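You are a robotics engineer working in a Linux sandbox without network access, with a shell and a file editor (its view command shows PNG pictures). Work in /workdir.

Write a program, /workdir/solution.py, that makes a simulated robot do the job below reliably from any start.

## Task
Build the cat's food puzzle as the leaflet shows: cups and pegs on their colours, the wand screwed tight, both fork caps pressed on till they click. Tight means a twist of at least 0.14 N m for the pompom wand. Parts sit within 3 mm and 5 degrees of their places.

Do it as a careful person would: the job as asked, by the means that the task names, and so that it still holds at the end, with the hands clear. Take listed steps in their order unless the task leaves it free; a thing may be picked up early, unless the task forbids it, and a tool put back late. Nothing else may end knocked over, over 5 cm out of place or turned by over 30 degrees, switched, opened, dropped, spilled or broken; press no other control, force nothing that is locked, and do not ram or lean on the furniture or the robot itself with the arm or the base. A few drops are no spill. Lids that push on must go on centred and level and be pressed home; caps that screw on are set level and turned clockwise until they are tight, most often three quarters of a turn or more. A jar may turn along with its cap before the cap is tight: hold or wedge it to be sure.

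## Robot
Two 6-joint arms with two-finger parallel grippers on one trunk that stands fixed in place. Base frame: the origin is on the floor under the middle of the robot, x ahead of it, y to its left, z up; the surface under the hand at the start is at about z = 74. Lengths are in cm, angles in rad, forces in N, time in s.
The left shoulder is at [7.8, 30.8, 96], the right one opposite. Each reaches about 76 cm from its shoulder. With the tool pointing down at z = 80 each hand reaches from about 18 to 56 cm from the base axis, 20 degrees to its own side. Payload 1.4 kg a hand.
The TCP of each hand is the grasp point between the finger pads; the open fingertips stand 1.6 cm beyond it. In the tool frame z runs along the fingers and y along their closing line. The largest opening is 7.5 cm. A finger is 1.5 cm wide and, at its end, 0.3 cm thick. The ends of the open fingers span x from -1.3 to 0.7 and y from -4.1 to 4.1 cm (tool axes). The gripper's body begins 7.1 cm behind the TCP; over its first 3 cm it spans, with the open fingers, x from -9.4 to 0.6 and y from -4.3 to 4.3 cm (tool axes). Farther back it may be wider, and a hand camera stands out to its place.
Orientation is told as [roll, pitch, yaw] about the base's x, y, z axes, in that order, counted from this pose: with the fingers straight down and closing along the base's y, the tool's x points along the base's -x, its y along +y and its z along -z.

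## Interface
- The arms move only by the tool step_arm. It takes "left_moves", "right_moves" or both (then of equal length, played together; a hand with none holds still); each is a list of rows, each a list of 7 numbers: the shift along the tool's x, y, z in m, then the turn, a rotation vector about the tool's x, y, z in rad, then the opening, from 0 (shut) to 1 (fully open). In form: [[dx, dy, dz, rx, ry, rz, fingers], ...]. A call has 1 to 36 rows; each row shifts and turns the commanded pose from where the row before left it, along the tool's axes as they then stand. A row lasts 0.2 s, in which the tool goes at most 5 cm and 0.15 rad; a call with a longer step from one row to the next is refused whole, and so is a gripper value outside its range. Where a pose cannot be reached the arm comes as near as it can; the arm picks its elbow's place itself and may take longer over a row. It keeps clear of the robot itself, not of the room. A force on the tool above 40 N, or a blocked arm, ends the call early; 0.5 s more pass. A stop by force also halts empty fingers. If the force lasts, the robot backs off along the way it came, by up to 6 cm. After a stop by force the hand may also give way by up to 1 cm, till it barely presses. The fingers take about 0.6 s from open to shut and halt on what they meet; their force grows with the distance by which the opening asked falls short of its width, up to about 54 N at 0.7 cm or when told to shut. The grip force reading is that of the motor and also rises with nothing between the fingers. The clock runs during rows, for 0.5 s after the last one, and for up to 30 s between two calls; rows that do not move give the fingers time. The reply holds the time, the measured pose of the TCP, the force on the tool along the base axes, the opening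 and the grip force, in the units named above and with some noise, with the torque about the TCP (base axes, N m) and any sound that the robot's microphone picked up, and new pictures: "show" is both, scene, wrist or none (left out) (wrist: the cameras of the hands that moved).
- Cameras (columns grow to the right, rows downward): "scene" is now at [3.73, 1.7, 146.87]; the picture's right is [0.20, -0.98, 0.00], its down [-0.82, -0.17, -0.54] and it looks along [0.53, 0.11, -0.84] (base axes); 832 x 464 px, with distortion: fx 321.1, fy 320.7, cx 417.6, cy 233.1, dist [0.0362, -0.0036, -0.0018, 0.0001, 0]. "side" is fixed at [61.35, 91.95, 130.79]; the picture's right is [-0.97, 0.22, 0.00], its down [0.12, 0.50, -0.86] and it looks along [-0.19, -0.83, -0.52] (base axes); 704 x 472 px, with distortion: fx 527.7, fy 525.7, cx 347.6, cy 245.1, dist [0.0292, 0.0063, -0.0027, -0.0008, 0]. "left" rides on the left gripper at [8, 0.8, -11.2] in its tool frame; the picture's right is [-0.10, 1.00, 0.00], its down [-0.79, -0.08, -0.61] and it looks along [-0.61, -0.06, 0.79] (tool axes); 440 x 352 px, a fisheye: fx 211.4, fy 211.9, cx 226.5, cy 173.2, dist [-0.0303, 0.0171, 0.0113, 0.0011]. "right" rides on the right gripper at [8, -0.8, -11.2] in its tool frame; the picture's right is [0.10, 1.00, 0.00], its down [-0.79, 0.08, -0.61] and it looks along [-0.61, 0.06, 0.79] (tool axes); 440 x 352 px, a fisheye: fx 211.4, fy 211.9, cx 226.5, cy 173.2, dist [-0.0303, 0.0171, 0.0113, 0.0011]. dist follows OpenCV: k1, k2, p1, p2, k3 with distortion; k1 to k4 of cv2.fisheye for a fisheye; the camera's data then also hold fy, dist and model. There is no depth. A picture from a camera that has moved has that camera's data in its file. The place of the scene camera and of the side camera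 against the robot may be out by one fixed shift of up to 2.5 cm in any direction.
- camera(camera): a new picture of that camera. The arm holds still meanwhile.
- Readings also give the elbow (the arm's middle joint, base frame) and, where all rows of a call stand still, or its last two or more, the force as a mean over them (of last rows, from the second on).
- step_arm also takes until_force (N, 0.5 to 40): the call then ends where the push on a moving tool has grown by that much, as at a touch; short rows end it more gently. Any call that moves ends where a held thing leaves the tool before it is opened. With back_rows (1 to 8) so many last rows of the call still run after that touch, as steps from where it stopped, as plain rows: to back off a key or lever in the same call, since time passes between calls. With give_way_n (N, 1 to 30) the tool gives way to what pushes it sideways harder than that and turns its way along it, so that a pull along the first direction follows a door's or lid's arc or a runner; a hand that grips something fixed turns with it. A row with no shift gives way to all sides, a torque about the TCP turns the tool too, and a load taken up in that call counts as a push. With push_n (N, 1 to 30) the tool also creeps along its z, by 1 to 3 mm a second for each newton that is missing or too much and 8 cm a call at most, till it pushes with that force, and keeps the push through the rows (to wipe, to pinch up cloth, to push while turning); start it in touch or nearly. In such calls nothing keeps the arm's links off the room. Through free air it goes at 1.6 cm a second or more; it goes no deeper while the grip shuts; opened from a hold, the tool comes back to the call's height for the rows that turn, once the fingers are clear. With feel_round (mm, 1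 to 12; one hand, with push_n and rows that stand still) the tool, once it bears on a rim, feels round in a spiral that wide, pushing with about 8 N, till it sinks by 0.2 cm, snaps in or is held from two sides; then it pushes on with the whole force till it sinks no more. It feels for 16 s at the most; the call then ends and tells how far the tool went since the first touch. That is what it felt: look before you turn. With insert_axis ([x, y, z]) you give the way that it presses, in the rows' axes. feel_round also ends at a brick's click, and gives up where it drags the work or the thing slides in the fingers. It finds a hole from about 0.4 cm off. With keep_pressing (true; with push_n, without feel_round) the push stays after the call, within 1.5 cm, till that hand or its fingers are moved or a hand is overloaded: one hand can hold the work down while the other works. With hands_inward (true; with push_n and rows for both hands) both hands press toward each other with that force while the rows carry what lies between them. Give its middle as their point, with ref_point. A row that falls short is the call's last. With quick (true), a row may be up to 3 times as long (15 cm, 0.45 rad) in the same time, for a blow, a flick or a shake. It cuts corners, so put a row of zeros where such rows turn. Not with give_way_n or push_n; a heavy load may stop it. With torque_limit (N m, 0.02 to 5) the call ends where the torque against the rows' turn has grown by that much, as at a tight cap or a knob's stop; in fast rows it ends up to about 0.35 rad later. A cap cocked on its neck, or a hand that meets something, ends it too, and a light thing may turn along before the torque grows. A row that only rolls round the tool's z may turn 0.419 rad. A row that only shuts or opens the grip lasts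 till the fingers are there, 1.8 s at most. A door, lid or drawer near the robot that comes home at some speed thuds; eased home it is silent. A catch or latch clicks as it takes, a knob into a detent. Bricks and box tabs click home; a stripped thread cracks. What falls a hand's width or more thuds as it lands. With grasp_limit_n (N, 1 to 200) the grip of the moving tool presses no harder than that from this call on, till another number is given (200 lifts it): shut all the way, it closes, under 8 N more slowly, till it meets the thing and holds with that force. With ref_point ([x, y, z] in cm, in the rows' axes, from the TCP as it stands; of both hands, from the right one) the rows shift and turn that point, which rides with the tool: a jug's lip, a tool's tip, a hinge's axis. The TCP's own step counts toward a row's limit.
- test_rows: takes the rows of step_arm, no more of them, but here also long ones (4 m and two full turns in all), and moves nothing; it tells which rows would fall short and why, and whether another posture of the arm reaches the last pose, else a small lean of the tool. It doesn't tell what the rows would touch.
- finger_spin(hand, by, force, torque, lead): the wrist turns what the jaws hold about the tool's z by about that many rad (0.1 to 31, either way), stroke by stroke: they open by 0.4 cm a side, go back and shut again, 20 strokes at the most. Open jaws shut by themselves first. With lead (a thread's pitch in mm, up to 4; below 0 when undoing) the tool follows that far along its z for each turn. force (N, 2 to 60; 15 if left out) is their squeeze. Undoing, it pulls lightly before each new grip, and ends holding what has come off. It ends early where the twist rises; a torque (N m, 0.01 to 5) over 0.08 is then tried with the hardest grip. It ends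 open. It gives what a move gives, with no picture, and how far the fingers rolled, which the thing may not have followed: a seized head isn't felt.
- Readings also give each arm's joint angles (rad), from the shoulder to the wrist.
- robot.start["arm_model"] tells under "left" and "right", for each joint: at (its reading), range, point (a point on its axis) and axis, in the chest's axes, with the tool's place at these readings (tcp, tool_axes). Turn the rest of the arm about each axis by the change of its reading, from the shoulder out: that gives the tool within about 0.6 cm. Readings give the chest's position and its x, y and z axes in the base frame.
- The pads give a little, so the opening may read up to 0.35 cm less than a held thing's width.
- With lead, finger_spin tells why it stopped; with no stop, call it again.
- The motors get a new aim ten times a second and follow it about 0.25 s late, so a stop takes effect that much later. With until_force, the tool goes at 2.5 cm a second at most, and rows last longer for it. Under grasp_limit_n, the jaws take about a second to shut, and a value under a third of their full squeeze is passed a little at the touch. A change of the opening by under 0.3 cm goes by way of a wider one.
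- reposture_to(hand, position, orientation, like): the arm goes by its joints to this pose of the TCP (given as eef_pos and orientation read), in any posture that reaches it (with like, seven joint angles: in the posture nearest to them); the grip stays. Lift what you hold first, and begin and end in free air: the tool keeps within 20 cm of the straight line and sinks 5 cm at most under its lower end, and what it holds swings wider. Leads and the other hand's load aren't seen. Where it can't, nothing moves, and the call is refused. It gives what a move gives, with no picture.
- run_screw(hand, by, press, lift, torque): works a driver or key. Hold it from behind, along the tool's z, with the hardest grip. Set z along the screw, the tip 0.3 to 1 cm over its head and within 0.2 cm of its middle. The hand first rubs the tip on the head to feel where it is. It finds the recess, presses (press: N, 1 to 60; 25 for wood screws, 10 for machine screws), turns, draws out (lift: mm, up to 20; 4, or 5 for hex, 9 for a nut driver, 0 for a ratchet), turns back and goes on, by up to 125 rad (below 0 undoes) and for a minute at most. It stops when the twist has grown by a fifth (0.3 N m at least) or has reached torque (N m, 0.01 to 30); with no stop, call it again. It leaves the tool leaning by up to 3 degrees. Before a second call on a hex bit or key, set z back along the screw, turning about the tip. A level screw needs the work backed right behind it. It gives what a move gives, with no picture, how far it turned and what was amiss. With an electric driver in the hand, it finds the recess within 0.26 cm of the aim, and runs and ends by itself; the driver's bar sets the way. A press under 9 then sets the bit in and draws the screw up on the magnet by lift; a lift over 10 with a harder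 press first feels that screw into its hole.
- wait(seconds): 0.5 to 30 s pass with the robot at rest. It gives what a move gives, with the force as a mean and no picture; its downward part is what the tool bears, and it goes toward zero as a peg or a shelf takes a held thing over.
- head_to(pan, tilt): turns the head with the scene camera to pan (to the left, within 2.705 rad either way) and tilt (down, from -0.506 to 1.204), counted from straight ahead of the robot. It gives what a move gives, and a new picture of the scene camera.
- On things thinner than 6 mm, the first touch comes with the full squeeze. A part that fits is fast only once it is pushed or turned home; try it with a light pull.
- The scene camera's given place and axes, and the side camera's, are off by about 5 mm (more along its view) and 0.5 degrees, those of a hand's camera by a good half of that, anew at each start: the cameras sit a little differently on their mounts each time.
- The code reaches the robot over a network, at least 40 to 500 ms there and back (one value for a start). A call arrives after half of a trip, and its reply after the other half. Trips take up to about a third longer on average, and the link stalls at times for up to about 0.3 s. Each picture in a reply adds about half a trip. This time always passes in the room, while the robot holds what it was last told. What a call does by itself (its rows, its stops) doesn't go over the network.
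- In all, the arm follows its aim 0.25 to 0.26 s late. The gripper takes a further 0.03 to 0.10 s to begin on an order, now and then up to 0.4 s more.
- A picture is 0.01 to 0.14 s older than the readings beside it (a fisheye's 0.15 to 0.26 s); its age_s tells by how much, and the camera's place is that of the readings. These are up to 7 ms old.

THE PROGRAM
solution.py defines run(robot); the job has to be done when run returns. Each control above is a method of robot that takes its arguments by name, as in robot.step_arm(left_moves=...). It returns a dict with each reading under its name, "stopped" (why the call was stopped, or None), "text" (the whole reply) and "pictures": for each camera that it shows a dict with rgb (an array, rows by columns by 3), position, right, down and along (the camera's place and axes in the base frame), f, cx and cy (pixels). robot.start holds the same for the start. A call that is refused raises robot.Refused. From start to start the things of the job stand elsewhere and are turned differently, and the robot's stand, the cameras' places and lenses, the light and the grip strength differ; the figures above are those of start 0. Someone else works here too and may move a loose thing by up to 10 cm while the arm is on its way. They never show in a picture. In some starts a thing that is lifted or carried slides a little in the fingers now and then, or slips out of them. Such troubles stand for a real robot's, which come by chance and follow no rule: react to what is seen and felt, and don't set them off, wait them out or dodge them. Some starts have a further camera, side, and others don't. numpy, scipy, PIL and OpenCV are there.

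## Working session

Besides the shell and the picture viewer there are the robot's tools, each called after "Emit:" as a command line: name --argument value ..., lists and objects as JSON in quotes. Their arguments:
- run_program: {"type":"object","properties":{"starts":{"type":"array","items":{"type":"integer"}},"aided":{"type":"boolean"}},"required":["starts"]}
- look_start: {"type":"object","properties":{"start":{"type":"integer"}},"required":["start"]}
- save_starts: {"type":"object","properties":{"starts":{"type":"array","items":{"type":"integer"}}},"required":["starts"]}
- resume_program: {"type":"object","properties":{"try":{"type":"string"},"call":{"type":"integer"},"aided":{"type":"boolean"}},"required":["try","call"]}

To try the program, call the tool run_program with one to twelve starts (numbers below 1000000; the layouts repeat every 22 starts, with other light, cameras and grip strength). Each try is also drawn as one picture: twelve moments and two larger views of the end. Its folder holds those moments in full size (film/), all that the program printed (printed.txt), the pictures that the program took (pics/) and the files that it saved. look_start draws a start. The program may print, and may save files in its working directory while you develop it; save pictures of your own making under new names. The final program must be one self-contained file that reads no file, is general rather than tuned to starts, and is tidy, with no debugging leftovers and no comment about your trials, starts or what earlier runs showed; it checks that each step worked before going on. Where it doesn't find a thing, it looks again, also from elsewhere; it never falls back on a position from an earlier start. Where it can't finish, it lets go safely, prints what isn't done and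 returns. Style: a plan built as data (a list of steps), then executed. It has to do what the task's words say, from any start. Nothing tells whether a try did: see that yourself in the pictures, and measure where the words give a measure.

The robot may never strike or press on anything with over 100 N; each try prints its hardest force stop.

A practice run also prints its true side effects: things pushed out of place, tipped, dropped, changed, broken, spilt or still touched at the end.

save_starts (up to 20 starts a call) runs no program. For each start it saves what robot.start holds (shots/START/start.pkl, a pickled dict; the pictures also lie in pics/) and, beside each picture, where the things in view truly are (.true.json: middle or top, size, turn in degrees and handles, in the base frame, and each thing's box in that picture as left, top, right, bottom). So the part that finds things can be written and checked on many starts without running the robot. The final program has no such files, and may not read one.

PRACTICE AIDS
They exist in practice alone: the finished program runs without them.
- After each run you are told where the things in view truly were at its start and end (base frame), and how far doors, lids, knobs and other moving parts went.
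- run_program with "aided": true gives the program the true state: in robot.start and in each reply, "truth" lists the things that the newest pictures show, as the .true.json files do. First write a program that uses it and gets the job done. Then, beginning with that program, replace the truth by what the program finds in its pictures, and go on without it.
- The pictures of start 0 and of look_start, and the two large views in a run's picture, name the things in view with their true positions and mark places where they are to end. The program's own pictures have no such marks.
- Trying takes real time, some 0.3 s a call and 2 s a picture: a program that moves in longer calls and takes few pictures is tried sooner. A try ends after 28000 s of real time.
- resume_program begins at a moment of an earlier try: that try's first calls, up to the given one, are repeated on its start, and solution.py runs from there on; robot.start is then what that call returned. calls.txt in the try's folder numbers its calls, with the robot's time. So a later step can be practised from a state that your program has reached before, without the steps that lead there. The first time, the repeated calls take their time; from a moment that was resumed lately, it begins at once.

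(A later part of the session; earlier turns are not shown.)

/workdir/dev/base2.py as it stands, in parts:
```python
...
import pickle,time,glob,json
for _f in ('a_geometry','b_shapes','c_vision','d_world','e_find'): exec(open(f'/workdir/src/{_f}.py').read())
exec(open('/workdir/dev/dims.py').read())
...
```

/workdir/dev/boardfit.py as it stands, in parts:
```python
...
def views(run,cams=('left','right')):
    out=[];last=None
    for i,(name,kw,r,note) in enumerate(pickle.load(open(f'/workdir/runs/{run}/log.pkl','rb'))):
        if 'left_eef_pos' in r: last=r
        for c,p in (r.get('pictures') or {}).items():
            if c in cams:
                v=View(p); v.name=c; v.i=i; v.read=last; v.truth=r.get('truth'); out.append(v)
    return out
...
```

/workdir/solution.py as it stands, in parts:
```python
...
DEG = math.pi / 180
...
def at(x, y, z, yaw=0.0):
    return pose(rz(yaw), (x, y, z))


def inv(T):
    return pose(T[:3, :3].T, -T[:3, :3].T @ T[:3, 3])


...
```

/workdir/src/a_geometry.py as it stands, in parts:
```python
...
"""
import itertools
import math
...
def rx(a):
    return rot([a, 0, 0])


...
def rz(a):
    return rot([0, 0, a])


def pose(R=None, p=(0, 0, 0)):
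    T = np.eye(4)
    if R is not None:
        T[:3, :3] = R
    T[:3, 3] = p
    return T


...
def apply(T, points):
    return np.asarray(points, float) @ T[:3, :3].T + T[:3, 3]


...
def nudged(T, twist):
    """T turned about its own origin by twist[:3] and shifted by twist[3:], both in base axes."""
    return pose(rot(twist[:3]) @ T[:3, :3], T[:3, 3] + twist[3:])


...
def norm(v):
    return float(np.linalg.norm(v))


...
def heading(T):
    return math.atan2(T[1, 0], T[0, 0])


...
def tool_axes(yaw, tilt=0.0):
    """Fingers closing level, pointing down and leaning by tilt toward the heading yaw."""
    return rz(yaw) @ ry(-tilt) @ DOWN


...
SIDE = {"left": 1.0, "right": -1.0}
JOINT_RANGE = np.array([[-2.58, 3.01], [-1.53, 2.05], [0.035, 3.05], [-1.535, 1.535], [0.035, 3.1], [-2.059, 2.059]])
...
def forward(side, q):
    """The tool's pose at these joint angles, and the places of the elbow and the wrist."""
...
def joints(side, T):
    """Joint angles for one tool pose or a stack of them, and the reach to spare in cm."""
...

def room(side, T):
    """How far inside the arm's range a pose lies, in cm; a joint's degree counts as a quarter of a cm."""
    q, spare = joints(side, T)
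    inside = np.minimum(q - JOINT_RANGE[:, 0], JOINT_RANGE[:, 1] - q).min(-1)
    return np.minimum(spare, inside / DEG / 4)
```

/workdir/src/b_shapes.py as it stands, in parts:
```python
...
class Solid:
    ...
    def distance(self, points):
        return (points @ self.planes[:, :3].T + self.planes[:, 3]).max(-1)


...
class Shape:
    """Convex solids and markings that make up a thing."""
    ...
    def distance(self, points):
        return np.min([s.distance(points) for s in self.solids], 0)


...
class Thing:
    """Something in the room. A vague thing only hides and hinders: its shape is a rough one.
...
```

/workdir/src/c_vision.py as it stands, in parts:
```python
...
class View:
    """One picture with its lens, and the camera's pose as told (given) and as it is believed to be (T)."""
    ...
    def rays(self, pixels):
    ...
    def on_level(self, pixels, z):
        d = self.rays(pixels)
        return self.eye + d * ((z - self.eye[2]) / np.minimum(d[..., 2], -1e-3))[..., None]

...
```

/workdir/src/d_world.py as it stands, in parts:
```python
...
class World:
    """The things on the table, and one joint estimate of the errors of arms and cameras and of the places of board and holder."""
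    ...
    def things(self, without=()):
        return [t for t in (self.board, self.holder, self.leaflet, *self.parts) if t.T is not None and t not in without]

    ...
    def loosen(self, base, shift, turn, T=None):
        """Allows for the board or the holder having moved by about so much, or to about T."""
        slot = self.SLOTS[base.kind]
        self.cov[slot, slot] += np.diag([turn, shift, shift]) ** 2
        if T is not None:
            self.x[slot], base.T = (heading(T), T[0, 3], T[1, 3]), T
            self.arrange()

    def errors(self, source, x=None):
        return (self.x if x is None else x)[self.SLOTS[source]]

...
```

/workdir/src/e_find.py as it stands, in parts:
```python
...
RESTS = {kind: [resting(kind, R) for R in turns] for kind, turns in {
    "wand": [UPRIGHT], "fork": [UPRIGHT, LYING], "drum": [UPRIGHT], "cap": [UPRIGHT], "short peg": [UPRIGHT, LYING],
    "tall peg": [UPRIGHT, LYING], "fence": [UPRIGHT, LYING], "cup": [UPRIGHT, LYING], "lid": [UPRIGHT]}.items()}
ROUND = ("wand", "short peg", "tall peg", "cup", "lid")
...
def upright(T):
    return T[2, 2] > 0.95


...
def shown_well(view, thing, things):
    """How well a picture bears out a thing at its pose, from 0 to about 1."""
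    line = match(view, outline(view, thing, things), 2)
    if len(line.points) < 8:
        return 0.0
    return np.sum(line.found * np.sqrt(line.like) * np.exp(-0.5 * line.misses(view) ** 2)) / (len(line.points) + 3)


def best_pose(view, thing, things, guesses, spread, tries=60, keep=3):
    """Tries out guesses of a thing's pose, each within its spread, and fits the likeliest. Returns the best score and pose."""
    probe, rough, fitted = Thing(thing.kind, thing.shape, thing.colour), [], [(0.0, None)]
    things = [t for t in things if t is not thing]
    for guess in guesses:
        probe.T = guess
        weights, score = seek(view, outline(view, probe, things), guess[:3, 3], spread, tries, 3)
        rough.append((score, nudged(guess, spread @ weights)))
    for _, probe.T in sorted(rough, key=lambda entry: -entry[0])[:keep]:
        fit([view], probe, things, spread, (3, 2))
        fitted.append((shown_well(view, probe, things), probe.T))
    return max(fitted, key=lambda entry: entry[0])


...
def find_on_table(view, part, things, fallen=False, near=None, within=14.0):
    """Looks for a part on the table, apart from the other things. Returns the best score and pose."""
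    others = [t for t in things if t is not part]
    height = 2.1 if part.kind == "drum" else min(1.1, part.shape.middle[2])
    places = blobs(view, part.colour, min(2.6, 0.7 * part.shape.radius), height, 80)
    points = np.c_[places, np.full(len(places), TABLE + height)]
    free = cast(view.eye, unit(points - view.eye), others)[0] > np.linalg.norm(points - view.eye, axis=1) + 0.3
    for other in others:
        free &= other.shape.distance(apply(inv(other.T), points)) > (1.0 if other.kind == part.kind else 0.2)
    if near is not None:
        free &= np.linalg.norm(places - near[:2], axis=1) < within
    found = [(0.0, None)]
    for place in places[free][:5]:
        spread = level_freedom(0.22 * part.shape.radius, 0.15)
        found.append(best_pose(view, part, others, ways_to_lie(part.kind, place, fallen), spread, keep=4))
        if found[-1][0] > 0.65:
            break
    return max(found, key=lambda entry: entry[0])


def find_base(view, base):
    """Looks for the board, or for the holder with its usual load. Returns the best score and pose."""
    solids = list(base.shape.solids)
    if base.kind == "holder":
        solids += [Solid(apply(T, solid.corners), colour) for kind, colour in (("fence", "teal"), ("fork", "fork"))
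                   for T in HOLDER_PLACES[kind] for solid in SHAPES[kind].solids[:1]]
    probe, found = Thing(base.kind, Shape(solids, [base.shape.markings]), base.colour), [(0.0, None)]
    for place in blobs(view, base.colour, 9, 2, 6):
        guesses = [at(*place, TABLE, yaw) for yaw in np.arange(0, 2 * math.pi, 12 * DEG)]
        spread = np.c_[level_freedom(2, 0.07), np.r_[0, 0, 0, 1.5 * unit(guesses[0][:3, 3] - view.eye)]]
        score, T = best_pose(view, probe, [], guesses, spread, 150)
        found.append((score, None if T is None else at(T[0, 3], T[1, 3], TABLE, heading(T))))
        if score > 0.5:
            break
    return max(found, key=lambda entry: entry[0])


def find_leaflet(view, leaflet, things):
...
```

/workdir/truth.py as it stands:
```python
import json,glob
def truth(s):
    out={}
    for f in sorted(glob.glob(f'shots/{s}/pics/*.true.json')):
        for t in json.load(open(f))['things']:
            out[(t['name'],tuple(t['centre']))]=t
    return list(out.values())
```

```bash
cd /workdir; cat > /tmp/c.py <<'E'
exec(open('dev/base2.py').read())
r=pickle.load(open(f'shots/0/start.pkl','rb')); a=View(r['pictures']['scene']); b=View(r['pictures']['side'])
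B=Thing('board',SHAPES['board'],'wood',at(52.2,6,TABLE,-84*DEG))
for v in (a,b):
    T0=B.T.copy(); F=np.diag([.01,.01,.01,2,2,2.]); fit([v],B,[B],F,(14,9,6,4,3,2,2)); v.T=T0@inv(B.T)@v.T; B.T=T0
def tri(p,q):
    A=np.zeros((3,3)); y=np.zeros(3)
    for v,x in ((a,p),(b,q)):
        d=v.rays(np.array([x],float))[0]; M=np.eye(3)-np.outer(d,d); A+=M; y+=M@v.eye
    return np.linalg.solve(A,y)
P=np.array([tri(*x) for x in (((210,315),(585,303)),((720,431),(397,116)))]); print(P)
d=b.rays(np.array([[585,337.]]))[0]; print(b.eye+d*(P[0,1]-b.eye[1])/d[1])
print(a.on_level(np.array([[275,97],[668,150],[178,345],[765,462.]]),74))
E
python3 /tmp/c.py
python3 - <<'E'
s=open('/workdir/src/e_find.py').read()
s=s.replace("""        score, T = best_pose(view, probe, [], guesses, spread, 150)
        found.append((score, None if T is None else at(T[0, 3], T[1, 3], TABLE, heading(T))))
        if score > 0.5:
            break
""","""        score, T = best_pose(view, probe, [], guesses, spread, 150)
        if T is not None:
            guesses = [at(T[0, 3], T[1, 3], TABLE, heading(T) + k * math.pi / 2) for k in range(4)]
            found += [(score, T), best_pose(view, probe, [], guesses, spread * [1, 2, 2, 1], 2000)]
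        if max(score for score, _ in found) > 0.65:
            break
""").replace("""            break
    return max(found, key=lambda entry: entry[0])


def find_leaflet""","""            break
    score, T = max(found, key=lambda entry: entry[0])
    return score, None if T is None else at(T[0, 3], T[1, 3], TABLE, heading(T))


def find_leaflet""")
s=s.replace("fitted.append((shown_well(view, probe, things), probe.T))","fitted.append((shown_well(view, probe, things) * (1 if upright(probe.T) else 0.92), probe.T))")
s=s.replace("rough.append((score, nudged(guess, spread @ weights)))","rough.append((score * (1 if upright(guess) else 0.8), nudged(guess, spread @ weights)))")
open('/workdir/src/e_find.py','w').write(s)
E
(python3 dev/t2.py 0 2 4 8 9 12 > /tmp/o1 2>&1 & python3 dev/t2.py 11 13 14 17 19 21 >/tmp/o2 2>&1; wait); cat /tmp/o1 /tmp/o2 | sed 's/cup //g; s/lid //g'
```

```text
[[ 16.066  42.478  85.379]
 [ 16.362 -43.831  85.365]]
[14.951 42.478 79.077]
[[ 93.618  71.645  74.   ]
 [ 95.119 -57.904  74.   ]
 [ 10.821  53.524  74.   ]
 [ 15.443 -58.545  74.   ]]
0 bo 0.83 ho 0.84 [(435, 479), (161, 168)] leaf 0.56 dru 0.79 0.81/0.5 0.74/0.7 0.81/0.6 0.86/0.4 0.85/0.3 0.81/0.4 cap 0.87 cap 0.88 sho 0.83/0.3 sho 0.76/0.2 |0.8 0.8 0.6 0.6 0.7 0.7 0.6 0.6 0.8 12+3s
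2 bo 0.78 ho 0.87 [(332, 404), (145, 150)] leaf 0.53 dru 0.75 0.82/0.5 0.71/0.3 0.81/0.4 0.83/0.1 0.83/0.0 0.77/0.2 cap 0.87 cap 0.84 sho 0.76/1.9 sho 0.80/0.2 |0.7 0.8 0.6 0.8 0.7 0.8 0.4 0.4 0.7 9+3s
4 bo 0.87 ho 0.83 [(497, 529), (174, 188)] leaf 0.62 dru 0.80 0.79/0.3 0.74/0.4 0.74/0.2 0.85/0.1 0.82/0.1 0.80/0.1 cap 0.87 cap 0.87 sho 0.84/0.4 sho 0.63/0.6 |0.7 0.8 0.6 0.7 0.8 0.9 0.7 0.7 0.8 12+4s
8 bo 0.85 ho 0.86 [(440, 477), (142, 149)] leaf 0.57 dru 0.78 0.87/0.3 0.81/0.5 0.80/0.3 0.85/0.2 0.79/0.1 0.86/0.1 cap 0.87 cap 0.87 sho 0.71/0.1 sho 0.66/1.8 |0.8 0.8 0.7 0.7 0.7 0.8 0.7 0.6 0.8 9+3s
9 bo 0.87 ho 0.83 [(471, 503), (159, 165)] leaf 0.56 dru 0.67 0.77/0.5 0.74/0.6 0.79/0.4 0.80/0.2 0.78/0.1 0.82/0.2 cap 0.90 cap 0.88 sho 0.78/0.2 sho 0.50/0.3 |0.8 0.8 0.8 0.8 0.6 0.6 0.6 0.6 0.8 8+4s
12 bo 0.82 ho 0.82 [(474, 521), (174, 187)] leaf 0.66 dru 0.67 0.80/0.4 0.77/0.6 0.80/0.5 0.85/0.1 0.84/0.0 0.35/31.7 cap 0.89 cap 0.56 sho 0.83/0.2 sho 0.80/0.1 |0.7 0.8 0.8 0.6 0.5 0.6 0.7 0.6 0.8 9+4s
11 bo 0.53 ho 0.52 [(241, 423), (78, 140)] leaf 0.49 dru 0.55 0.84/0.4 0.78/0.6 0.82/0.7 0.80/0.3 0.81/0.2 0.62/0.3 cap 0.89 cap 0.89 sho 0.77/0.4 sho 0.54/0.5 |0.0 0.3 0.1 0.7 0.2 0.7 0.7 0.2 0.7 36+4s
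13 bo 0.82 ho 0.65 [(475, 555), (118, 161)] leaf 0.61 dru 0.79 0.78/0.3 0.74/0.3 0.73/0.3 0.85/0.0 0.85/0.1 0.86/0.0 cap 0.90 cap 0.65 sho 0.73/0.2 sho 0.83/0.1 |0.0 0.3 0.3 0.7 0.7 0.8 0.6 0.6 0.8 24+3s
14 bo 0.90 ho 0.64 [(544, 574), (125, 182)] leaf 0.88 dru 0.74 0.85/0.3 0.79/0.3 0.77/0.1 0.85/0.1 0.89/0.1 0.78/0.3 cap 0.89 cap 0.52 sho 0.85/0.2 sho 0.63/0.5 |0.0 0.7 0.5 0.6 0.6 0.3 0.7 0.1 0.8 22+5s
17 bo 0.89 ho 0.73 [(503, 531), (143, 181)] leaf 0.62 dru 0.78 0.81/0.3 0.78/0.5 0.84/0.4 0.83/0.1 0.81/0.1 0.79/0.2 cap 0.88 cap 0.89 sho 0.74/0.3 sho 0.74/0.1 |0.6 0.8 0.7 0.6 0.7 0.7 0.6 0.8 0.8 9+3s
19 bo 0.83 ho 0.68 [(417, 477), (110, 150)] leaf 0.61 dru 0.73 0.85/0.2 0.71/0.0 0.85/0.4 0.83/0.3 0.87/0.4 0.83/0.3 cap 0.90 cap 0.87 sho 0.68/0.3 sho 0.60/2.0 |0.3 0.8 0.4 0.7 0.7 0.4 0.7 0.3 0.5 8+4s
21 bo 0.80 ho 0.70 [(367, 425), (113, 142)] leaf 0.56 dru 0.80 0.84/0.6 0.76/0.7 0.85/0.6 0.83/0.5 0.80/0.3 0.82/0.4 cap 0.89 cap 0.89 sho 0.81/0.1 sho 0.84/0.1 |0.1 0.3 0.2 0.8 0.8 0.8 0.5 0.6 0.8 9+2s
```

```bash
cd /workdir
python3 - <<'E'
s=open('/workdir/src/a_geometry.py').read()
a=s.index('def room(')
s=s[:a]+'''def room(side, T, offsets):
    """How far inside the arm's range a pose lies, in cm; a joint's degree counts as a quarter of a cm."""
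    q, spare = joints(side, T)
    inside = np.minimum(q - np.maximum(offsets, 0) - JOINT_RANGE[:, 0], JOINT_RANGE[:, 1] - q + np.minimum(offsets, 0)).min(-1)
    return np.minimum(spare, inside / DEG / 4)


'''
open('/workdir/src/a_geometry.py','w').write(s)
E
cat > src/f_plan.py <<'E'
# ----------------------------------------------------------------------------- grasps and routes

PLINTH = Thing("plinth", Shape([box((-20, 16.5), 44, (TABLE, 85.6), spacing=9)]), "robot", np.eye(4), True)
TIP = 1.6


@functools.cache
def hand_balls(side, width):
    """The hand as balls (x, y, z, radius) in the tool's frame."""
    balls = []
    for z in np.arange(TIP, -5.3, -0.5):
        thick, back = np.interp(-z, (-1.6, 0.5, 2.5, 5.3), (0.3, 0.6, 1.3, 2.9)), z - 2.1
        balls += [(x, s * (width / 2 + y), z, 0) for x in np.linspace(back, 0.6, round(1.7 - back)) for y in (0, thick) for s in (-1, 1)]
    half = max(4.2, width / 2 + 2.7)
    balls += [(x, y, z, 0.7) for x in np.linspace(-9.1, 0.3, 8) for y in np.linspace(-half, half, 8) for z in (-5.8, -7.4, -9.0)
              if z > -6 or abs(y) == half or abs(x + 4.4) > 4.5]
    balls += [(-4.4, 0, z, 3.5) for z in (-11, -13.5, -16, -19)] + [(x, 0, -19.5, 4.0) for x in (-7.5, -10)]
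    balls += [(x, 0.1 * x * SIDE[side], -12.5, 1.1) for x in (0, 1.7, 3.4, 5.1, 6.5)] + [(8.8, 0.8 * SIDE[side], -12.4, 2.0)]
    return np.array(balls, float)


def placed(balls, T):
    return np.c_[apply(T, balls[:, :3]), balls[:, 3]]


def arm_balls(side, T):
    _, elbow, wrist = forward(side, joints(side, T)[0])
    return np.array([(*(wrist + (elbow - wrist) * t), 4.5) for t in (0, 0.15, 0.3, 0.5)])


def clearance(balls, things, most=2.5):
    """The least gap between the balls and the things or the table."""
    gap = min(most, (balls[:, 2] - balls[:, 3]).min() - TABLE)
    low, high = (balls[:, :3] - balls[:, 3:]).min(0), (balls[:, :3] + balls[:, 3:]).max(0)
    for thing in things:
        middle, within = thing.middle, thing.shape.radius + most
        if norm(middle - np.clip(middle, low, high)) < within:
            near = balls[np.linalg.norm(balls[:, :3] - middle, axis=1) - balls[:, 3] < within]
            if len(near):
                gap = min(gap, (thing.shape.distance(apply(inv(thing.T), near[:, :3])) - near[:, 3]).min())
    return gap


@dataclass
class Grasp:
    """The tool's pose in a part's frame, the width that it holds, how much wider it opens, and what speaks against it."""
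    G: np.ndarray
    width: float
    play: float
    cost: float = 0.0


def grasps_for(kind):
    def leaning(yaw, point, width, play, cost=0.0, tilts=(-30, -15, 0, 10, 20, 30, 37, 44, 50, 55, 60)):
        return [Grasp(pose(tool_axes(yaw * DEG, t * DEG), point), width, play, cost) for t in tilts]

    def shallow(tilt, z):
        """For a lying peg: the fingertips end just short of the table."""
        out = TIP * abs(math.sin(tilt * DEG)) + 0.6 * abs(math.cos(tilt * DEG)) - 0.6
        return leaning(0, (-math.copysign(out, tilt), 0, z), 1.6, 1.2, 0.5, (tilt,))

    if kind == "wand":
        return leaning(0, (0, 0, 10.2), 2.8, 1.8, tilts=(0, 10, 20, 30, 37, 44, 50, 55, 60))
    if kind == "fork":
        return leaning(90, (0, 0, 5.2), 1.0, 1.6) + leaning(0, (0, 0, 5.6), 3.6, 1.4, 0.1)
    if kind == "fence":
        return [g for y in (0, -2.2, 2.2) for g in leaning(90, (0, y, 3.3), 0.6, 1.4, 0.3 * abs(y))]
    if kind == "cup":
        return leaning(0, (0, 0, 3.2), 4.1, 1.2)
    if kind == "lid":
        return leaning(0, (0, 0, 2.95), 1.5, 1.6)
    if kind == "cap":
        return leaning(0, (0, 0, 1.9), 4.2, 1.4) + [g for y in (0, -1.0) for g in leaning(90, (0, y, 1.9), 1.6, 1.0, 0.3 * abs(y))]
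    if kind == "drum":
        return leaning(0, (0, 0, 0.2), 4.9, 1.6)
    z = 3.4 if kind == "short peg" else 5.2
    return leaning(0, (0, 0, z), 1.6, 1.4) + [g for t in (45, 52, 60, 70, 80, 90, 105, 120) for s in (-1, 1) for g in shallow(s * t, z)]


GRASPS = {kind: grasps_for(kind) for kind in RESTS}


@dataclass
class Seat:
    """A place for a part: its pose on the carrier (none: in the room), and how far it sinks on its way in."""
    local: np.ndarray
    carrier: Thing = None
    depth: float = 0.0
    cost: float = 0.0

    @property
    def T(self):
        return self.local if self.carrier is None else self.carrier.T @ self.local


def symmetries(kind, T):
    """The turns that leave a part at this pose as good as it is."""
    if kind in ROUND:
        return np.array([at(0, 0, 0, k * 10 * DEG) for k in range(36)])
    spins = range(-60, 61, 10) if kind == "drum" and T[2, 3] > TABLE + 5 else (0,)
    return np.array([pose(rz(yaw) @ rx(spin * DEG)) for yaw in (0, math.pi) for spin in spins])


def rise(part, T, tool):
    """How far the hand must rise from a grasp for the fingertips to be above the part."""
    return max(2.0, apply(T, part.shape.corners)[:, 2].max() - tool[2, 3] + 1.7) + 1.0


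class Choice:
    """The ways in which one hand can hold a part at one place with given grasps. Obstacles are looked at only on demand."""

    def __init__(self, world, side, part, T, grasps):
        self.side, self.part, self.T, self.grasps = side, part, T, grasps
        self.things = world.things(without=[part]) + [PLINTH]
        self.variants = T @ symmetries(part.kind, T)
        self.tools = self.variants[None] @ np.array([g.G for g in grasps])[:, None]
        above = self.tools.copy()
        above[..., 2, 3] += 4.5
        offsets = world.errors(side)[:6]
        spare = np.minimum(room(side, self.tools, offsets), room(side, above, offsets) + 0.2)
        lean = np.arccos(np.clip(-self.tools[..., 2, 2], -1, 1))
        askew = joints(side, self.tools)[0][..., 4:] - (math.pi / 2, 0)
        self.costs = 4 * np.exp(-np.maximum(spare, 0) / 1.2) + 0.6 * lean**2 + 0.1 * np.sum(askew**2, -1) + abs(self.tools[..., 2, 1])
        level = abs(self.tools[..., 2, 1]) < (0.9 if part.kind == "drum" else 0.12)
        self.costs[(spare < 0.25) | ~level] = np.inf
        self.checked = np.zeros(self.costs.shape, bool)

    def bounds(self):
        return self.costs.min(1)

    def settle(self, g):
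        """Looks at the obstacles until the best variant for grasp g is known, and returns its index."""
        while True:
            s = self.costs[g].argmin()
            if self.checked[g, s] or np.isinf(self.costs[g, s]):
                return s
            grasp, tool = self.grasps[g], self.tools[g, s]
            hand = np.vstack([placed(hand_balls(self.side, round(grasp.width + grasp.play, 1)), tool), arm_balls(self.side, tool)])
            gap = clearance(np.vstack([hand + (0, 0, h, 0) for h in (0, 1.5, 3.5, 6)]), self.things, 1.2)
            self.costs[g, s] += 3 * math.exp(-gap / 0.3) if gap > 0.08 else np.inf
            self.checked[g, s] = True


def resting_places(world, part):
    """Where a part can be put down on its way: free holes and slots, and free parts of the table."""
    others = world.things(without=[part])
    seats = []
    if "peg" in part.kind:
        seats += [Seat(T, world.holder, 1.1, 1.0) for T in HOLDER_PLACES["tall peg"]]
        seats += [Seat(at(*p, BOARD_TOP - 1.1), world.board, 1.1, 1.0) for holes in PEG_HOLES.values() for p in holes]
    seats = [s for s in seats if all(norm(t.T[:3, 3] - s.T[:3, 3]) > 1.5 for t in others) and norm(part.T[:3, 3] - s.T[:3, 3]) > 1.5]
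    spots = np.array([(x, y, TABLE + 1) for x in range(27, 62, 3) for y in range(-42, 46, 3)], float)
    gaps = np.min([t.shape.distance(apply(inv(t.T), spots)) for t in others], 0) - min(part.shape.radius, 4.5)
    rests = RESTS[part.kind] if "peg" in part.kind and not upright(part.T) else RESTS[part.kind][:1]
    taken = []
    for i in np.argsort(abs(spots[:, 1]) - 3 * np.minimum(gaps, 4)):
        if gaps[i] > 1.5 and all(norm(spots[i] - p) > 7 for p in taken) and len(taken) < 16:
            taken.append(spots[i])
            for rest in rests:
                topples = upright(rest) and part.kind in ("wand", "fork", "fence", "short peg", "tall peg")
                yaws = (0,) if part.kind in ROUND and upright(rest) else range(0, 180 if upright(rest) else 360, 30)
                seats += [Seat(at(*spots[i, :2], 0, yaw * DEG) @ rest, cost=1.0 + 3 * topples + 3 / gaps[i]) for yaw in yaws]
    return seats


@dataclass
class Leg:
    """One carry: the hand, its grasp, the turn of the part's frame that the grasp refers to, and where the part goes."""
    side: str
    grasp: Grasp
    turn: np.ndarray
    seat: Seat


def route(world, part, goal, shunned=()):
    """The cheapest way to bring a part to its seat in up to three carries: its cost and its legs."""
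    grasps = GRASPS[part.kind]
    seats = [Seat(part.T), goal]
    choices = [[Choice(world, side, part, seat.T, grasps) for side in SIDE] for seat in seats]
    penalty = np.array([[g.cost + 2 * sum(side == s and g is tried for s, tried in shunned) for g in grasps] for side in SIDE]).ravel()
    best = (np.inf, [])
    for carries in (1, 2, 3):
        if best[0] < 3.0 * carries - 1:
            break
        if carries == 2:
            seats += resting_places(world, part)
            choices += [[Choice(world, side, part, seat.T, grasps) for side in SIDE] for seat in seats[2:]]
        table = np.array([np.concatenate([c.bounds() for c in pair]) for pair in choices])
        stay = np.array([np.inf, np.inf] + [seat.cost for seat in seats[2:]])
        while True:
            first, last = (table + table[0] + penalty).min(1) + stay, (table + table[1] + penalty).min(1) + stay
            if carries == 1:
                stops = []
            elif carries == 2:
                stops = [np.argmin(first + last - np.where(np.isinf(stay), 0, stay))]
            else:
                a, b = np.argsort(first)[:40], np.argsort(last)[:40]
                i, j = np.unravel_index((first[a, None] + last[b] + (table[a, None] + table[b] + penalty).min(2)).argmin(), (len(a), len(b)))
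                stops = [a[i], b[j]]
            path, total, legs, before = [0, *stops, 1], stay[stops].sum(), [], table.copy()
            for start, end in zip(path, path[1:]):
                costs = before[start] + before[end] + penalty
                total += costs.min()
                hand, g = divmod(costs.argmin(), len(grasps))
                for node in (end, start):
                    variant = choices[node][hand].variants[choices[node][hand].settle(g)]
                    table[node, costs.argmin()] = choices[node][hand].costs[g].min()
                legs.append(Leg(list(SIDE)[hand], grasps[g], inv(seats[start].T) @ variant, seats[end]))
            if total >= best[0]:
                break
            if np.array_equal(table, before):
                best = (total, legs)
                break
    return best


E
sed -i 's/^import itertools/import functools\nimport itertools/' src/a_geometry.py
sed -i "s/'d_world','e_find')/'d_world','e_find','f_plan')/" dev/base2.py
cat > dev/t3.py <<'E'
exec(open('/workdir/dev/base2.py').read())
def load(s):
    W=World()
    for k,c,T in pickle.load(open(f'dev/lay{s}.pkl','rb')):
        if k in('board','holder'): W.loosen(getattr(W,k),0,0,T)
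        elif k=='leaflet': W.leaflet.T=T
        else: W.parts.append(Thing(k,SHAPES[k],c,T))
    return W
B=BOARD_TOP
PLAN=[('wand','fork',at(*STUD,B))]+[('fork','fork',at(*p,B-1.2)) for p in FORK_SLOTS]+[('drum','purple',at(-8.1,5,B-1.2+5.95))]+[('cap','black',at(*p,B-1.2+6.6)) for p in FORK_SLOTS]
PLAN+=[(k,c,at(*p,B-1.1)) for k,c in(('short peg','green'),('tall peg','orange')) for p in PEG_HOLES[c]]+[('fence','teal',at(*p,B-1.2)) for p in FENCE_SLOTS]
PLAN+=[('cup',c,at(*p,B-1.2)) for c,p in CUP_WELLS.items()]+[('lid','white',at(*p,B-1.2+2.25)) for p in CUP_WELLS.values()]
if __name__=='__main__':
  for s in map(int,sys.argv[1:]):
    W=load(s); done=[]; out=[]; t0=time.time()
    for k,c,L in PLAN:
        seat=Seat(L,W.board,1.2); cands=[p for p in W.parts if p.kind==k and p.colour==c and p not in done]
        if not cands: continue
        p=min(cands,key=lambda p:norm(p.T[:3,3]-seat.T[:3,3])); cost,legs=route(W,p,seat)
        tl=lambda l:'%s%d'%(l.side[0],round(math.degrees(math.atan2(-l.grasp.G[2,0],-l.grasp.G[2,2]))))
        out.append('%s:%s'%(k[:2],'NONE' if not legs else '+'.join(tl(l)+('' if l.seat is seat else 'T' if l.seat.carrier is None else 'H') for l in legs)+('(%.0f)'%cost if cost>4.5 else '')))
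        p.T=seat.T; done.append(p)
    print(s,' '.join(out),'%.0fs'%(time.time()-t0),flush=True)
E
(python3 dev/t3.py 0 1 2 3 4 5 6 7 8 9 10 > /tmp/o1 2>&1 & python3 dev/t3.py 11 12 13 14 15 16 17 18 19 20 21 >/tmp/o2 2>&1; wait); cat /tmp/o1 /tmp/o2
```

```text
0 wa:r37 fo:r0T+l20(5) fo:r0T+l44(6) dr:l44 ca:l44 ca:l50 sh:r52(5) sh:r50 ta:r50 ta:r44 ta:r44 fe:r50 fe:r50 fe:r10 cu:l30 cu:l0 cu:l0 li:l0 li:l0 li:l0 10s
1 wa:r37 fo:r10T+l30(5) fo:r0T+l60(9) dr:NONE ca:NONE ca:NONE sh:r44 sh:r30 ta:r50 ta:r44 ta:r44 fe:r50 fe:r50 fe:r10 cu:l10 cu:l10 cu:r37 li:l10 li:l20 li:l30 11s
2 wa:r60 fo:r0T+l30(5) fo:r10T+l20(8) dr:l37 ca:NONE ca:NONE sh:NONE sh:l37 ta:l37 ta:l44 ta:l50 fe:r50 fe:r50 fe:r50 cu:l0 cu:l30 cu:l-15 li:l0 li:l10 li:NONE 11s
3 wa:r44 fo:r0T+l20(5) fo:r0T+l50(6) dr:l55 ca:l-15 ca:l50 sh:r-105T+r60(8) sh:r55 ta:r55 ta:r50 ta:r44 fe:r44 fe:r44 fe:r44 cu:l0 cu:l55 cu:l0 li:l0 li:l0 li:l30 16s
4 wa:r30 fo:r0 fo:r44 dr:l50 ca:l30 ca:l37(5) sh:r105T+l-45(12) sh:r50 ta:r30 ta:r50 ta:r55 fe:r44 fe:r55 fe:r55 cu:l0 cu:l0 cu:l20 li:l0 li:l20 li:l30 18s
5 wa:l55 fo:l44 fo:r0T+l20(8) dr:l44 ca:NONE ca:NONE sh:r55 sh:r50 ta:l37 ta:l37 ta:l44 fe:l50 fe:l50 fe:r50 cu:l0 cu:l0 cu:l-15 li:l20 li:l55 li:l10 10s
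6 wa:r55 fo:r10T+l30(5) fo:r55 dr:l20 ca:l37 ca:l20 sh:l0 sh:l20 ta:r30 ta:r30 ta:r20 fe:l-30 fe:r50 fe:r50 cu:l44 cu:l0 cu:l0 li:l55 li:l0 li:l37 7s
7 wa:r50 fo:r0T+l44(5) fo:NONE dr:NONE ca:NONE ca:NONE sh:r50 sh:r52 ta:r55 ta:r50 ta:r50 fe:r50 fe:r50 fe:r50 cu:l30 cu:l20 cu:l44 li:l20 li:l30 li:l30 7s
8 wa:r30 fo:r37 fo:r10 dr:NONE ca:l50T+r50(6) ca:r30 sh:r-15 sh:NONE ta:r20 ta:r30 ta:r20 fe:r0 fe:r0 fe:r0 cu:l44 cu:l37 cu:r20 li:l44 li:r37 li:l20 13s
9 wa:r30 fo:r44 fo:r37 dr:l37 ca:l44 ca:l20 sh:r-105T+r60(8) sh:r30 ta:r20 ta:r20 ta:r10 fe:l50 fe:r30 fe:r20 cu:l-30 cu:l-15 cu:l0 li:l37 li:l20 li:l55 15s
10 wa:r50 fo:r10T+l20(5) fo:r10T+l50(7) dr:NONE ca:l-30 ca:l50 sh:r50 sh:r44 ta:r55 ta:r55 ta:r50 fe:r50 fe:r50 fe:r50 cu:l0 cu:l10 cu:l0 li:l0 li:l0 li:l30 9s
11 wa:r44 fo:r10T+l37(6) fo:NONE dr:NONE ca:NONE ca:NONE sh:NONE sh:r37 ta:r55 ta:r50 ta:r44 fe:r50 fe:r50 fe:r50 cu:l10 cu:l20 cu:l37 li:l20 li:l20 li:l30 12s
12 wa:r55 fo:r0T+l37(5) fo:NONE dr:l0 ca:NONE ca:NONE sh:r50 sh:r44 ta:r60 ta:r55 ta:r50 fe:r50 fe:r50 fe:r50 cu:l0 cu:l10 cu:l-15 li:l37 li:l30 li:NONE 9s
13 wa:r37 fo:r10 fo:r37 dr:l44 ca:l37 ca:NONE sh:r0 sh:r30 ta:r20 ta:r30 ta:r20 fe:r10 fe:r20 fe:r30 cu:l44 cu:l20 cu:l0 li:l37 li:l20 li:l30 8s
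14 wa:r37 fo:r20 fo:r44 dr:l30 ca:l0 ca:l50T+l50(7) sh:l44 sh:r50 ta:l44 ta:l55 ta:l60 fe:r55 fe:l50 fe:l50 cu:l44 cu:l0 cu:l0 li:l0 li:l0 li:l55 10s
15 wa:r37 fo:r37 fo:r37 dr:NONE ca:l0T+r50(6) ca:r0T+r20(6) sh:r-15 sh:r0 ta:r30 ta:r37 ta:r30 fe:r10 fe:r10 fe:r10 cu:l30 cu:l20 cu:l0 li:l37 li:l20 li:l50 13s
16 wa:r44 fo:r30 fo:r44 dr:l30 ca:l50 ca:NONE sh:r45H+l52(6) sh:r52H+l52(8) ta:l50 ta:l60 ta:l60 fe:NONE fe:NONE fe:NONE cu:l0 cu:l20 cu:l44 li:l10 li:l20 li:l37 20s
17 wa:r30 fo:r50 fo:r37 dr:NONE ca:l37 ca:l30 sh:r0 sh:NONE ta:r10 ta:r10 ta:r0 fe:l50 fe:r30 fe:r20 cu:l20 cu:l0 cu:l0 li:l30 li:l10 li:l20 11s
18 wa:r44 fo:r20 fo:r37 dr:l30 ca:l50 ca:NONE sh:l37 sh:NONE ta:r37 ta:r44 ta:r44 fe:r0T+l30(8) fe:l55(6) fe:r0T+l30(6) cu:l0T+r44 cu:l50 cu:NONE li:r44 li:l44 li:l44T+r55(5) 11s
19 wa:r30 fo:r0 fo:r10 dr:NONE ca:l0 ca:l50 sh:r50H+l44 sh:NONE ta:r30 ta:r44 ta:r50 fe:r50 fe:r50 fe:r55 cu:l0 cu:l20 cu:l50 li:l30 li:l20 li:l37 17s
20 wa:r60 fo:l60 fo:NONE dr:l50 ca:NONE ca:NONE sh:r55 sh:l50 ta:l55 ta:l55 ta:r55 fe:l50 fe:r50 fe:r50 cu:l0 cu:l50 cu:l37 li:l0 li:l0 li:l30 9s
21 wa:r44 fo:r0T+l37(5) fo:NONE dr:NONE ca:NONE ca:NONE sh:r50 sh:r37 ta:r50 ta:r44 ta:r44 fe:r50 fe:r50 fe:r50 cu:l0 cu:l20 cu:l37 li:l10 li:l20 li:l37 9s
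```

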